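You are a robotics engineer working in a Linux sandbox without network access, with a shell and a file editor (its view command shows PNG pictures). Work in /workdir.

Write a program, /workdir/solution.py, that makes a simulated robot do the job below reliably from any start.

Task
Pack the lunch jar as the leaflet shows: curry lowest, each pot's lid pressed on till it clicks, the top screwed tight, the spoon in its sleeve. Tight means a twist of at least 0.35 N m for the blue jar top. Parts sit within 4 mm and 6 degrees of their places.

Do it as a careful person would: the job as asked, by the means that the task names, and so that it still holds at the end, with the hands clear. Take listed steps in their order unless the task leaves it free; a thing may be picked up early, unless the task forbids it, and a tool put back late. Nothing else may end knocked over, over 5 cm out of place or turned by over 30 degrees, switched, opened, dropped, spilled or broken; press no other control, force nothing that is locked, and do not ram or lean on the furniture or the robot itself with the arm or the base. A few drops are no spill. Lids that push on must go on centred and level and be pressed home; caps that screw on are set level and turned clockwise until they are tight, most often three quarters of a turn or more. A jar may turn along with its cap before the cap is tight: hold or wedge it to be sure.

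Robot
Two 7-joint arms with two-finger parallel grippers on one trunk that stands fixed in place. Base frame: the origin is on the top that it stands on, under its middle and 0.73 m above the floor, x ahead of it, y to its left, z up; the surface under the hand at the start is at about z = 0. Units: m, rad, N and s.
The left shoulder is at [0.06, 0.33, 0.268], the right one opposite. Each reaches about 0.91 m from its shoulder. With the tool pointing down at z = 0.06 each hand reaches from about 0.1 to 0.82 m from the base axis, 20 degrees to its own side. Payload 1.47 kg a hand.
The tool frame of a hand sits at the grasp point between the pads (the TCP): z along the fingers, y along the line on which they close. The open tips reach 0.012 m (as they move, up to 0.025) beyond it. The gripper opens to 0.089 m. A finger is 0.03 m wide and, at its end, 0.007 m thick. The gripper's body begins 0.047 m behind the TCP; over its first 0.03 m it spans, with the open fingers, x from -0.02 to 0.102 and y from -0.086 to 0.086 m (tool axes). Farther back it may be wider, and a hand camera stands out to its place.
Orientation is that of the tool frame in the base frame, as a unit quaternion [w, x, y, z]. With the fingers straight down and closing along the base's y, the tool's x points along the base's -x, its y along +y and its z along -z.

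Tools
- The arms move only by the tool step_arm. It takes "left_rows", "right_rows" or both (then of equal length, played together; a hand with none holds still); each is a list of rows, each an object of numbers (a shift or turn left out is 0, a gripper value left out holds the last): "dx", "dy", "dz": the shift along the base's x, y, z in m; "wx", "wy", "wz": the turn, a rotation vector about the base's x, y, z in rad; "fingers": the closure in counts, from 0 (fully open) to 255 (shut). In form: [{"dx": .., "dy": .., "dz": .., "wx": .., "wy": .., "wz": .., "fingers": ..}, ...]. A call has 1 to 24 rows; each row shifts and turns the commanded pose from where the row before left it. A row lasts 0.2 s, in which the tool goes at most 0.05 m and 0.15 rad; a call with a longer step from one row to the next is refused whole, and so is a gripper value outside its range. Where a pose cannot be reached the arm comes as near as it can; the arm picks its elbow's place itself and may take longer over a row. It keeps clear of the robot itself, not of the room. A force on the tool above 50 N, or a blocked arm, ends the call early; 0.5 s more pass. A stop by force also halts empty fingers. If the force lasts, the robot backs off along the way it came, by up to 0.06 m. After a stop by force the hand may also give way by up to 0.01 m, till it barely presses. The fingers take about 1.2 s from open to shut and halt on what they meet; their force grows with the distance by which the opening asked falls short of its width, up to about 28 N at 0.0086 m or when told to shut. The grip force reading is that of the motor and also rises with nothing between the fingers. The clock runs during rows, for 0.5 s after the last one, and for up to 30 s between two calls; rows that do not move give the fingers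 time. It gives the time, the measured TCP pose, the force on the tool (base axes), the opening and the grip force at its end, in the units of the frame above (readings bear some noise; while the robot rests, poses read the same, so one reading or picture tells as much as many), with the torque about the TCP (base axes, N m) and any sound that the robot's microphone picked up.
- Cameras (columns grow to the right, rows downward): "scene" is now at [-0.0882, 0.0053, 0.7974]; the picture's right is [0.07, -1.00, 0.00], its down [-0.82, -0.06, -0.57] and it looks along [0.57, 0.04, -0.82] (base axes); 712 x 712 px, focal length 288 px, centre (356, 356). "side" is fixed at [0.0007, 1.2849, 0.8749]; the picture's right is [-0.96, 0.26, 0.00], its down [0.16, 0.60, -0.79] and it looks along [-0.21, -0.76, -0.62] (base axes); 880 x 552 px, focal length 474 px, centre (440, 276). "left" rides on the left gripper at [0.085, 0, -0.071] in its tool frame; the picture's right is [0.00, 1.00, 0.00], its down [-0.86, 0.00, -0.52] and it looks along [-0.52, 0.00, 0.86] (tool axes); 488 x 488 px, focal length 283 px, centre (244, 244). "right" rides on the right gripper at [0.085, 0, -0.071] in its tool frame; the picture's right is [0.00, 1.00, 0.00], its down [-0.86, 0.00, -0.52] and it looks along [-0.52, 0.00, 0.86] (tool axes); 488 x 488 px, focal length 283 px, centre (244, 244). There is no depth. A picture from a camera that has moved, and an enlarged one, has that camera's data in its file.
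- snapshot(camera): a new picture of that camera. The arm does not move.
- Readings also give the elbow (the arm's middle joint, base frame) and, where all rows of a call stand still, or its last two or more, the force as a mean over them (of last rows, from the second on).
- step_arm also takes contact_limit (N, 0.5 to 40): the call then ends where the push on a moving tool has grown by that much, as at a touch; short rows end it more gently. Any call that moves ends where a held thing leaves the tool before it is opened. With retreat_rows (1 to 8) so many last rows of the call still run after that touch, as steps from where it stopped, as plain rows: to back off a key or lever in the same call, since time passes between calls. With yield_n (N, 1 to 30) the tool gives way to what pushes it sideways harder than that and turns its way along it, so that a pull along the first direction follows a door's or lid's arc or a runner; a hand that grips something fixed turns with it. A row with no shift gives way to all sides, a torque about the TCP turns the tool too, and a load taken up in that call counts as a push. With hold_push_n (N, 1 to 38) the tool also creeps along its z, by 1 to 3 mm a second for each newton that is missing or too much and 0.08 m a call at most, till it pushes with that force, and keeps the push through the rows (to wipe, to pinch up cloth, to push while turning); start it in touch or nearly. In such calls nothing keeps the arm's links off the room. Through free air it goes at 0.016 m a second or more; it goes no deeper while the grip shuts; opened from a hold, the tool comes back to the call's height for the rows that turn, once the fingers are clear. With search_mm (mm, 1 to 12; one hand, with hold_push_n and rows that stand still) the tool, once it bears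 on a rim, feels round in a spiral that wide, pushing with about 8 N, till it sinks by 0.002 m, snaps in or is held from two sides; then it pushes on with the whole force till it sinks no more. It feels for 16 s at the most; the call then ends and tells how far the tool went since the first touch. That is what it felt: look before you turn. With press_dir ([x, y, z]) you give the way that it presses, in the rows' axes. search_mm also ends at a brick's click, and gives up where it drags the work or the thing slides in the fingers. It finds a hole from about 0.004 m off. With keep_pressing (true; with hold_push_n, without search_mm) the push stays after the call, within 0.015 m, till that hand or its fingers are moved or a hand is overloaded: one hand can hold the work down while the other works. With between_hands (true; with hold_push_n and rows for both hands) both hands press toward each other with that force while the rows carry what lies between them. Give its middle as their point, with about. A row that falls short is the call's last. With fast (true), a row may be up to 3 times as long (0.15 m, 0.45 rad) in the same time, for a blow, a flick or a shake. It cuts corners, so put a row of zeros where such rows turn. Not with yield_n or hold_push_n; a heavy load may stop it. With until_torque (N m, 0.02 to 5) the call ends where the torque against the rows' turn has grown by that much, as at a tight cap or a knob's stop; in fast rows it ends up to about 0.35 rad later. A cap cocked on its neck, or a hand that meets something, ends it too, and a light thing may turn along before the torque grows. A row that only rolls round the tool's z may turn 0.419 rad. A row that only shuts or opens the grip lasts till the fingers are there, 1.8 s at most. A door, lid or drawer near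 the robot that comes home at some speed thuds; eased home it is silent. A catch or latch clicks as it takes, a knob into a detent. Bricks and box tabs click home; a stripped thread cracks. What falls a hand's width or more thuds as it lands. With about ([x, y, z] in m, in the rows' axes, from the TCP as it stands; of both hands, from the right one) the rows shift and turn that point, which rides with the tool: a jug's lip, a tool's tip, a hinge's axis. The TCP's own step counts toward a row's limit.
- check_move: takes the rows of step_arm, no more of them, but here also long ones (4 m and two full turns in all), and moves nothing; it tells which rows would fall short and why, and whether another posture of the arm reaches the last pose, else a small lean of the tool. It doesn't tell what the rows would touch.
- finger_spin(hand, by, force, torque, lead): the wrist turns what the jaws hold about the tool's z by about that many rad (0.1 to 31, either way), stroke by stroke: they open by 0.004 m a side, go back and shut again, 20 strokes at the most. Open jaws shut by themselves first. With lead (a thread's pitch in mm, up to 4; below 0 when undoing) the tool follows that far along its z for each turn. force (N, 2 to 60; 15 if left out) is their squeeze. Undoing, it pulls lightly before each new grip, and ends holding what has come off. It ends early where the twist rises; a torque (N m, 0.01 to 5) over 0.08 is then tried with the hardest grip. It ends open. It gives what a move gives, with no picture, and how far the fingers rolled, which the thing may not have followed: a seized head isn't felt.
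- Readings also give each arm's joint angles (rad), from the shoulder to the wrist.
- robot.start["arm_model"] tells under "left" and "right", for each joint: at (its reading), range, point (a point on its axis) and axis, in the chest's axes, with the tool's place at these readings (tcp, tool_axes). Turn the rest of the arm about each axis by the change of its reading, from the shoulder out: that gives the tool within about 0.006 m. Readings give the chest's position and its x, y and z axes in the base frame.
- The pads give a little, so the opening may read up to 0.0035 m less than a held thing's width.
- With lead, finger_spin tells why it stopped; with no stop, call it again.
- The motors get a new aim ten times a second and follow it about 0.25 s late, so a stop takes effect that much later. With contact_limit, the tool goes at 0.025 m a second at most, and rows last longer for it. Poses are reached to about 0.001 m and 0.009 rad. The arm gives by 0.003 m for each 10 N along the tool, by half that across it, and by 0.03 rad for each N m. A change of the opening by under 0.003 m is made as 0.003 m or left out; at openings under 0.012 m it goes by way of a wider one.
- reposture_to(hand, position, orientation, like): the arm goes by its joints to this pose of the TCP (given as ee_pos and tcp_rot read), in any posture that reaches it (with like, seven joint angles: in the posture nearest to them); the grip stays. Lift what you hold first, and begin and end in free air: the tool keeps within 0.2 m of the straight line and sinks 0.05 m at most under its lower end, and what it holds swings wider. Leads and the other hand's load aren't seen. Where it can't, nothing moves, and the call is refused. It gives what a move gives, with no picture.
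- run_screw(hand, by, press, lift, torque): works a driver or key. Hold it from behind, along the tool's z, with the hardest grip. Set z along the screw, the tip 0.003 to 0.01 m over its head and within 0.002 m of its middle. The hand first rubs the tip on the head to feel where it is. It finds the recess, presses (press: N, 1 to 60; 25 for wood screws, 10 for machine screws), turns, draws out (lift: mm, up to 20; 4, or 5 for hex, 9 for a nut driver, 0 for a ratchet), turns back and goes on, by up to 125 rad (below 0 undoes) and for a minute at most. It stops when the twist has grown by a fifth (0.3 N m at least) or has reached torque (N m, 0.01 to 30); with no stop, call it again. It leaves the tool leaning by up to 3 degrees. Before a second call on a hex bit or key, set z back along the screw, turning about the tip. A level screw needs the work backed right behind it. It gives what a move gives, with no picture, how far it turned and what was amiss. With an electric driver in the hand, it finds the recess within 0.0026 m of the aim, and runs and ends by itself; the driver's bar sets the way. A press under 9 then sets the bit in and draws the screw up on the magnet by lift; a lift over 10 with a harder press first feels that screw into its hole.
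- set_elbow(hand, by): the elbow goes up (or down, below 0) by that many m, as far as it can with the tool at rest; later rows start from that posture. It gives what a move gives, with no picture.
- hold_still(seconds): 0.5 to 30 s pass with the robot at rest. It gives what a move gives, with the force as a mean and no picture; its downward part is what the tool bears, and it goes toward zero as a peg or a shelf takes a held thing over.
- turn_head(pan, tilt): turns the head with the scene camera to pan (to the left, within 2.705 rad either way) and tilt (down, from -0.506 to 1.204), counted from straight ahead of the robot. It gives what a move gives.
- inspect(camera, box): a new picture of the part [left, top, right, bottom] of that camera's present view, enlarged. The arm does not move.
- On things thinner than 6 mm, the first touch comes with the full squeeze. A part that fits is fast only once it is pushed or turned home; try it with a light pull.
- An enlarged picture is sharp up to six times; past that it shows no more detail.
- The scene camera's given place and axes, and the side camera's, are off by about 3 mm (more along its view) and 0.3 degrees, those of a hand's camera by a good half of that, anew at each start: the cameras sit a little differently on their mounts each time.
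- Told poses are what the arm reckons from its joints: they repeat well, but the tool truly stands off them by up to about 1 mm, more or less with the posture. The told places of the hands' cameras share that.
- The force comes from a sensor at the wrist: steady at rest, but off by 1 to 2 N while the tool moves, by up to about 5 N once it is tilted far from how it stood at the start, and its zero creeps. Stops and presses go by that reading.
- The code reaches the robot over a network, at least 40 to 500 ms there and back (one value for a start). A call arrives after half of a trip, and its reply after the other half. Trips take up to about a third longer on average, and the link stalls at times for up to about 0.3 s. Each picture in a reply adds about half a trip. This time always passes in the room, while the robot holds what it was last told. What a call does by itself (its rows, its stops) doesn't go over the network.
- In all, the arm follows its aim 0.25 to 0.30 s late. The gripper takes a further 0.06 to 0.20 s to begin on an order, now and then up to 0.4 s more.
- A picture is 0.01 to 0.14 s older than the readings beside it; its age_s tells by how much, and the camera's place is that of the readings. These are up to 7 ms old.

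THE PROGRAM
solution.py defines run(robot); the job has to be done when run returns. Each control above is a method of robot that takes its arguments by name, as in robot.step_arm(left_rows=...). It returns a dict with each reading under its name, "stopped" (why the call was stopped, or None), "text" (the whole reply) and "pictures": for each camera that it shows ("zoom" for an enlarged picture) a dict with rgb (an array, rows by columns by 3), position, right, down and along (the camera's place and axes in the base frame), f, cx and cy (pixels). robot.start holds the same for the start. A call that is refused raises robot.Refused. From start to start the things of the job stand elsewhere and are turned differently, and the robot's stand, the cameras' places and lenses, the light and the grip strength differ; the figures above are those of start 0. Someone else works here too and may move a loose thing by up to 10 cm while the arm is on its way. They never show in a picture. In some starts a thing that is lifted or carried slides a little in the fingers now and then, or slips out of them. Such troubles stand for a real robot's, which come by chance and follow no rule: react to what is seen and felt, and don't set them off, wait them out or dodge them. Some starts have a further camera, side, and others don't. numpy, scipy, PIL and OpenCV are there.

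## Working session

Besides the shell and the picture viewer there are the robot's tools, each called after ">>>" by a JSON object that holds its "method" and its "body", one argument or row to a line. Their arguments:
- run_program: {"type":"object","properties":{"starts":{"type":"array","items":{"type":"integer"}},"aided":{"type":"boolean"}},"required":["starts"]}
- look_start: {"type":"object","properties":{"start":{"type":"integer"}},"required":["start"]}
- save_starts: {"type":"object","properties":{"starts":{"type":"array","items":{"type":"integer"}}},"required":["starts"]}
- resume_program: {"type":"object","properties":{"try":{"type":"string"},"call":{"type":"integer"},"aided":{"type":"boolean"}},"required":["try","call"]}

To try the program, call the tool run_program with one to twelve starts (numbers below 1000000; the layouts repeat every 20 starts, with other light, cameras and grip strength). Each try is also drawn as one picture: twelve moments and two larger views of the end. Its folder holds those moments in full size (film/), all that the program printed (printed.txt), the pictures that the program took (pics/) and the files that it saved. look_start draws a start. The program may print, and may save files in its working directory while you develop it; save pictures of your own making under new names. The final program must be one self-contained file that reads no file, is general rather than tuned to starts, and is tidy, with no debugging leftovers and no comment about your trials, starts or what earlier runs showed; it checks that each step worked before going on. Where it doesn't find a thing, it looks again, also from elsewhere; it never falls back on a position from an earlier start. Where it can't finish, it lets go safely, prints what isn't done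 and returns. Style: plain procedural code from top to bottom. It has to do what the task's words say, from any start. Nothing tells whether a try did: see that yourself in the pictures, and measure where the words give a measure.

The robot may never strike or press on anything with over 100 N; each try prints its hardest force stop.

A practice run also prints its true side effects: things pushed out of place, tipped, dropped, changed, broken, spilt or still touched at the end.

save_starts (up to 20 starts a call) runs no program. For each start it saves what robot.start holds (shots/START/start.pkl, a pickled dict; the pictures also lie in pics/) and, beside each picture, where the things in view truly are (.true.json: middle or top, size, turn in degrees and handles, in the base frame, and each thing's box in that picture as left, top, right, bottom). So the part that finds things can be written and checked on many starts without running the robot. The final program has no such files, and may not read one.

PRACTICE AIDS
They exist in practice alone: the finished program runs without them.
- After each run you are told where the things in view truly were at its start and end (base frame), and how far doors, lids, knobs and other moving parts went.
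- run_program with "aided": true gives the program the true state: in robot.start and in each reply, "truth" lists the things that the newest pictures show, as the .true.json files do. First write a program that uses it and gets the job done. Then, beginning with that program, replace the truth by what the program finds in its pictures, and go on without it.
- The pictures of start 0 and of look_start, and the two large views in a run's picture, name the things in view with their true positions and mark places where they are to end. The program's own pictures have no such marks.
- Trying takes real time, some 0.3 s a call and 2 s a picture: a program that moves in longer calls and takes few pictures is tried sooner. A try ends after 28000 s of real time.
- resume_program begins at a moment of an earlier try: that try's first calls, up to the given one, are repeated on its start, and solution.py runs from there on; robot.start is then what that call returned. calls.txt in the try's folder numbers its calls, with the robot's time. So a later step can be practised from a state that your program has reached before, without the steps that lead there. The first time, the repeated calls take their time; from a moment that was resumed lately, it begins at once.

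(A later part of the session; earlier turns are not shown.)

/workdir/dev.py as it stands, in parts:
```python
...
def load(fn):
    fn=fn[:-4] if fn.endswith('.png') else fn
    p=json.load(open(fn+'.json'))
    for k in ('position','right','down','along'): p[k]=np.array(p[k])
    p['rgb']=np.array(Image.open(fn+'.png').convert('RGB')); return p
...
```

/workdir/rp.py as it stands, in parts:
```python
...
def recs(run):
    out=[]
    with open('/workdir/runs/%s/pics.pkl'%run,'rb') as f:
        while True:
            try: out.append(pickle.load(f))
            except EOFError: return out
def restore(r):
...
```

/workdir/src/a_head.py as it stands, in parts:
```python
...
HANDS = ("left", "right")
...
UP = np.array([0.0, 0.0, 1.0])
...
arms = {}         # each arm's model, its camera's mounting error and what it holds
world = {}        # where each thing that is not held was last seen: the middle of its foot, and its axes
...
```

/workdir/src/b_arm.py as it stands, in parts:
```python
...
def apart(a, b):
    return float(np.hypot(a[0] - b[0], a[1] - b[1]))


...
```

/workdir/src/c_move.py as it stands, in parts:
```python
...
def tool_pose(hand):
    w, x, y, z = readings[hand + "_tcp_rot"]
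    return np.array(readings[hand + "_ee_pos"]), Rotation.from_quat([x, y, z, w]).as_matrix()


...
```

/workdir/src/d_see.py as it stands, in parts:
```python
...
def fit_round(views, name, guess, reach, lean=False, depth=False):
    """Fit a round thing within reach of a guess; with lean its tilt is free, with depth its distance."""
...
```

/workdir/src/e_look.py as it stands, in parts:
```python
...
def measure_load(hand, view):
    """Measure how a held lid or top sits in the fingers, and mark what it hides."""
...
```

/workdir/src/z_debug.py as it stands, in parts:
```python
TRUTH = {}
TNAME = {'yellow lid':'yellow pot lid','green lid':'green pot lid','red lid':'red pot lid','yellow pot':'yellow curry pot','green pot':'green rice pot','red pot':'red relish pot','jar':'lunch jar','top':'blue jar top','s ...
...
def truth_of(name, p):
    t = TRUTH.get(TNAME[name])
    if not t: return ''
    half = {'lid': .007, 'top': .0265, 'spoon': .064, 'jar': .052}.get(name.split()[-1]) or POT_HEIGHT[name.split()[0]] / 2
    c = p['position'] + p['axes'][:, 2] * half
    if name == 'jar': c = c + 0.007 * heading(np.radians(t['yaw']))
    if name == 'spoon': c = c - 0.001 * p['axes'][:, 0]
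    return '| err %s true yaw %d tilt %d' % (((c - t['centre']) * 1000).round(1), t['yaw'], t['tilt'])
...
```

```bash
cd /workdir && cat > t10.py <<'E'
from rp import *
for run in ('018_start0','018_start9','018_start102'):
    for r in recs(run):
        h=r['camera']
        if h in HANDS and r['arms'][h]['load']:
            v=restore(r); load=arms[h]['load']
            c=load['name'].split()[0]; tgt='jar' if load['with pot'] else c+' pot'
            if tgt not in world or apart(world[tgt]['position'],tool_pose(h)[0])>0.07: continue
            d0=dbg; dbg=lambda *a:0; measure_load(h,v); dbg=d0
            p=fit_round([v],tgt,world[tgt],0.004); pos,ax=tool_pose(h)
            tl=TRUTH[TNAME[load['name']]]; lp=pos+ax@load['position']+UP*.007
            print(run[4:],r['n'],tgt,'back %.0f'%(1000*apart(pos,p['position'])),'%.2f'%p['score'],truth_of(tgt,p)[:26],'load err',((lp-tl['centre'])*1000).round(1))
E
python t10.py
```

```text
load yellow lid 0.80 [-0.1  0.1 29.5] tilt [1.  0.4] w 0.0141 | err [-0.6 -0.6 -0.4] true yaw -90 tilt 0
start0 35 yellow pot back 49 0.98 | err [-0.8  0.3  0. ] tru load err [-0.6 -0.7 -0.4]
load yellow lid 0.79 [-0.6  0.1 29.5] tilt [0.9 0.4] w 0.0141 | err [-0.4 -0.2 -0.1] true yaw -90 tilt 0
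start0 38 yellow pot back 1 0.60 | err [-0.1 -0.3  0. ] tru load err [-0.4 -0.2 -0.1]
load yellow lid 0.95 [-0.1  0.5 31. ] tilt [0.1 0.3] w 0.0141 | err [ 0.1 -0.2  0.4] true yaw -90 tilt 0
start0 65 jar back 48 0.86 | err [-0.5  0.2 -0. ] tru load err [ 0.1 -0.1  0.4]
load yellow lid 0.93 [-0.3  0.2 30.6] tilt [ 0.2 -0. ] w 0.0141 | err [ 0.2 -0.7  0.2] true yaw -91 tilt 0
start0 68 jar back 1 0.82 | err [-0.4  0.1 -0. ] tru load err [ 0.2 -0.8  0.2]
load green lid 0.82 [ 0.1  0.  28.5] tilt [ 0.2 -0.4] w 0.0141 | err [0.7 0.3 0.8] true yaw 0 tilt 0
start0 87 green pot back 47 0.88 | err [0.4 0.5 0. ] true y load err [0.6 0.3 0.8]
load green lid 0.86 [ 0.3  0.4 29.1] tilt [ 0.5 -0.3] w 0.0141 | err [0.1 1.  0.2] true yaw -1 tilt 0
start0 90 green pot back 0 0.46 | err [0.1 0.5 0. ] true y load err [0.2 1.  0.2]
load green lid 0.77 [-0.5 -0.6 29.5] tilt [0.2 0.1] w 0.0141 | err [ 0.3  1.  -0. ] true yaw 90 tilt 0
start0 118 jar back 49 0.84 | err [ 0.5  0.8 -0. ] tru load err [ 0.2  0.9 -0. ]
load green lid 0.71 [-0.5 -0.2 29.3] tilt [0.3 0.1] w 0.0141 | err [0.8 1.4 0.4] true yaw 90 tilt 0
start0 121 jar back 0 0.56 | err [ 0.6  0.9 -0. ] tru load err [0.8 1.4 0.4]
load red lid 0.69 [-0.1 -0.5 30.2] tilt [2.2 0.8] w 0.0141 | err [0.1 1.1 0.2] true yaw -90 tilt 1
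start0 137 red pot back 52 0.87 | err [0.4 0.9 0. ] true y load err [0.1 1.2 0.2]
load red lid 0.66 [-0.4 -0.6 29.9] tilt [2.1 0.9] w 0.0141 | err [1.  1.2 0.3] true yaw -90 tilt 1
start0 140 red pot back 2 0.48 | err [0.8 1.2 0. ] true y load err [1.1 1.2 0.3]
load red lid 0.67 [-0.3 -0.6 30.2] tilt [1.9 1. ] w 0.0141 | err [0.9 1.1 0.4] true yaw -90 tilt 1
start0 142 red pot back 1 0.44 | err [0.8 1.2 0. ] true y load err [0.9 1.1 0.4]
load yellow lid 0.74 [-1.4 -1.4 29.8] tilt [-0.9  5.5] w 0.0143 | err [ 0.2 -0.7  1.3] true yaw 120 tilt 1
start9 37 yellow pot back 50 0.72 | err [-0.5 -0.6  0. ] tru load err [ 0.2 -0.6  1.3]
load yellow lid 0.79 [-1.5 -0.8 29.9] tilt [-0.8  4.6] w 0.0143 | err [ 0.4 -0.7  1.3] true yaw 120 tilt 1
start9 40 yellow pot back 4 0.57 | err [ 0.2 -1.2  0. ] tru load err [ 0.5 -0.7  1.3]
load yellow lid 0.71 [ 0.7  0.7 31.4] tilt [ 0.2 -0.5] w 0.014 | err [-0.2 -1.3  0.2] true yaw 38 tilt 1
start9 68 jar back 51 0.75 | err [ 0.4 -1.1  0. ] tru load err [-0.1 -1.3  0.2]
load yellow lid 0.71 [ 1.   1.2 29.9] tilt [ 0.4 -0.5] w 0.014 | err [-0.4 -1.5  0.6] true yaw 38 tilt 0
start9 71 jar back 2 0.75 | err [ 0.4 -1.1  0. ] tru load err [-0.4 -1.5  0.6]
load green lid 0.63 [-0.6 -0.1 29.7] tilt [-0.9  1.1] w 0.014 | err [ 0.1 -0.1  0.6] true yaw -90 tilt 3
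start9 90 green pot back 52 0.77 | err [ 0.1 -0.5  0. ] tru load err [ 0.2 -0.4  0.6]
load green lid 0.72 [-0.2 -0.1 30. ] tilt [-0.7  1.1] w 0.014 | err [-0.2 -0.4 -0.3] true yaw -90 tilt 0
start9 93 green pot back 2 0.40 | err [ 0.1 -0.2  0. ] tru load err [-0.2 -0.4 -0.3]
load yellow lid 0.82 [ 0.1 -0.1 33.1] tilt [1.6 0.2] w 0.014 | err [ 0.4 -0.2  0.6] true yaw -91 tilt 1
start102 35 yellow pot back 54 0.35 | err [-3.9  2.3  0. ] tru load err [ 0.5 -0.3  0.6]
load yellow lid 0.92 [ 0.1 -0.2 33.6] tilt [1.5 0.2] w 0.014 | err [ 0.1 -0.1  0.4] true yaw -90 tilt 0
start102 38 yellow pot back 2 0.67 | err [ 0.1 -0.3  0. ] tru load err [ 0.1 -0.   0.4]
load yellow lid 0.80 [-0.6  0.1 31.8] tilt [ 0.6 -0.3] w 0.014 | err [-0.4 -0.4 -0.4] true yaw -139 tilt 0
start102 65 jar back 50 0.82 | err [ 0.1 -0.1 -0. ] tru load err [-0.4 -0.4 -0.4]
load yellow lid 0.81 [-0.3  0.6 31.4] tilt [ 0.5 -0.6] w 0.014 | err [ 0.5 -1.  -0.1] true yaw -139 tilt 1
start102 68 jar back 0 0.75 | err [ 0.1 -0.  -0. ] tru load err [ 0.5 -0.9 -0.1]
load green lid 0.74 [ 0.1 -0.2 28.4] tilt [0.1 1.1] w 0.014 | err [-0.   0.5  0.1] true yaw 180 tilt 0
start102 87 green pot back 58 0.86 | err [-0.   0.3  0. ] tru load err [-0.   0.4  0.1]
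load green lid 0.75 [-0.2 -0.1 28.4] tilt [0.1 1. ] w 0.014 | err [-0.7  0.4  0.7] true yaw 180 tilt 0
start102 90 green pot back 0 0.43 | err [-0.5  0.4  0. ] tru load err [-0.7  0.4  0.7]
load green lid 0.85 [ 1.  -1.1 33.2] tilt [-4.6  4. ] w 0.014 | err [-0.9  0.1  0.7] true yaw -139 tilt 0
start102 117 jar back 48 0.87 | err [-0.3  0.5 -0. ] tru load err [-0.9  0.1  0.7]
load green lid 0.83 [ 0.8 -1.4 33.3] tilt [-4.5  3.8] w 0.014 | err [-0.5 -0.8 -0.1] true yaw -139 tilt 0
start102 120 jar back 3 0.73 | err [-0.9 -0.2 -0. ] tru load err [-0.5 -0.8 -0.1]
load red lid 0.70 [ 0.4 -1.7 32.1] tilt [-2.9 12.8] w 0.0148 | err [-0.7  1.  -0. ] true yaw -90 tilt 5
start102 136 red pot back 51 0.94 | err [-0.1  0.2  0. ] tru load err [-0.5  0.5  0. ]
load red lid 0.73 [ 0.1 -1.8 32.2] tilt [-2.9 12.8] w 0.0148 | err [-0.5  0.6 -0. ] true yaw -90 tilt 0
start102 139 red pot back 6 0.56 | err [-0.2  0.6  0. ] tru load err [-0.5  0.6 -0. ]
load red lid 0.72 [ 0.2 -1.8 32.2] tilt [-2.7 12.8] w 0.0148 | err [-0.5  0.3  0.3] true yaw -90 tilt 0
start102 141 red pot back 6 0.58 | err [0.  0.8 0. ] true y load err [-0.5  0.3  0.3]
load red lid 0.96 [-0.1  0.2 30.1] tilt [-0.  -0.1] w 0.014 | err [-0.3 -0.   0.6] true yaw -139 tilt 1
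start102 168 jar back 51 0.96 | err [-0.3 -0.1 -0. ] tru load err [-0.4 -0.   0.6]
load red lid 1.00 [-0.6  0.5 30. ] tilt [-0.  -0.1] w 0.014 | err [-0.1  0.7  0.1] true yaw -140 tilt 0
start102 171 jar back 0 0.81 | err [-0.2  0.4 -0. ] tru load err [-0.1  0.7  0.1]
```

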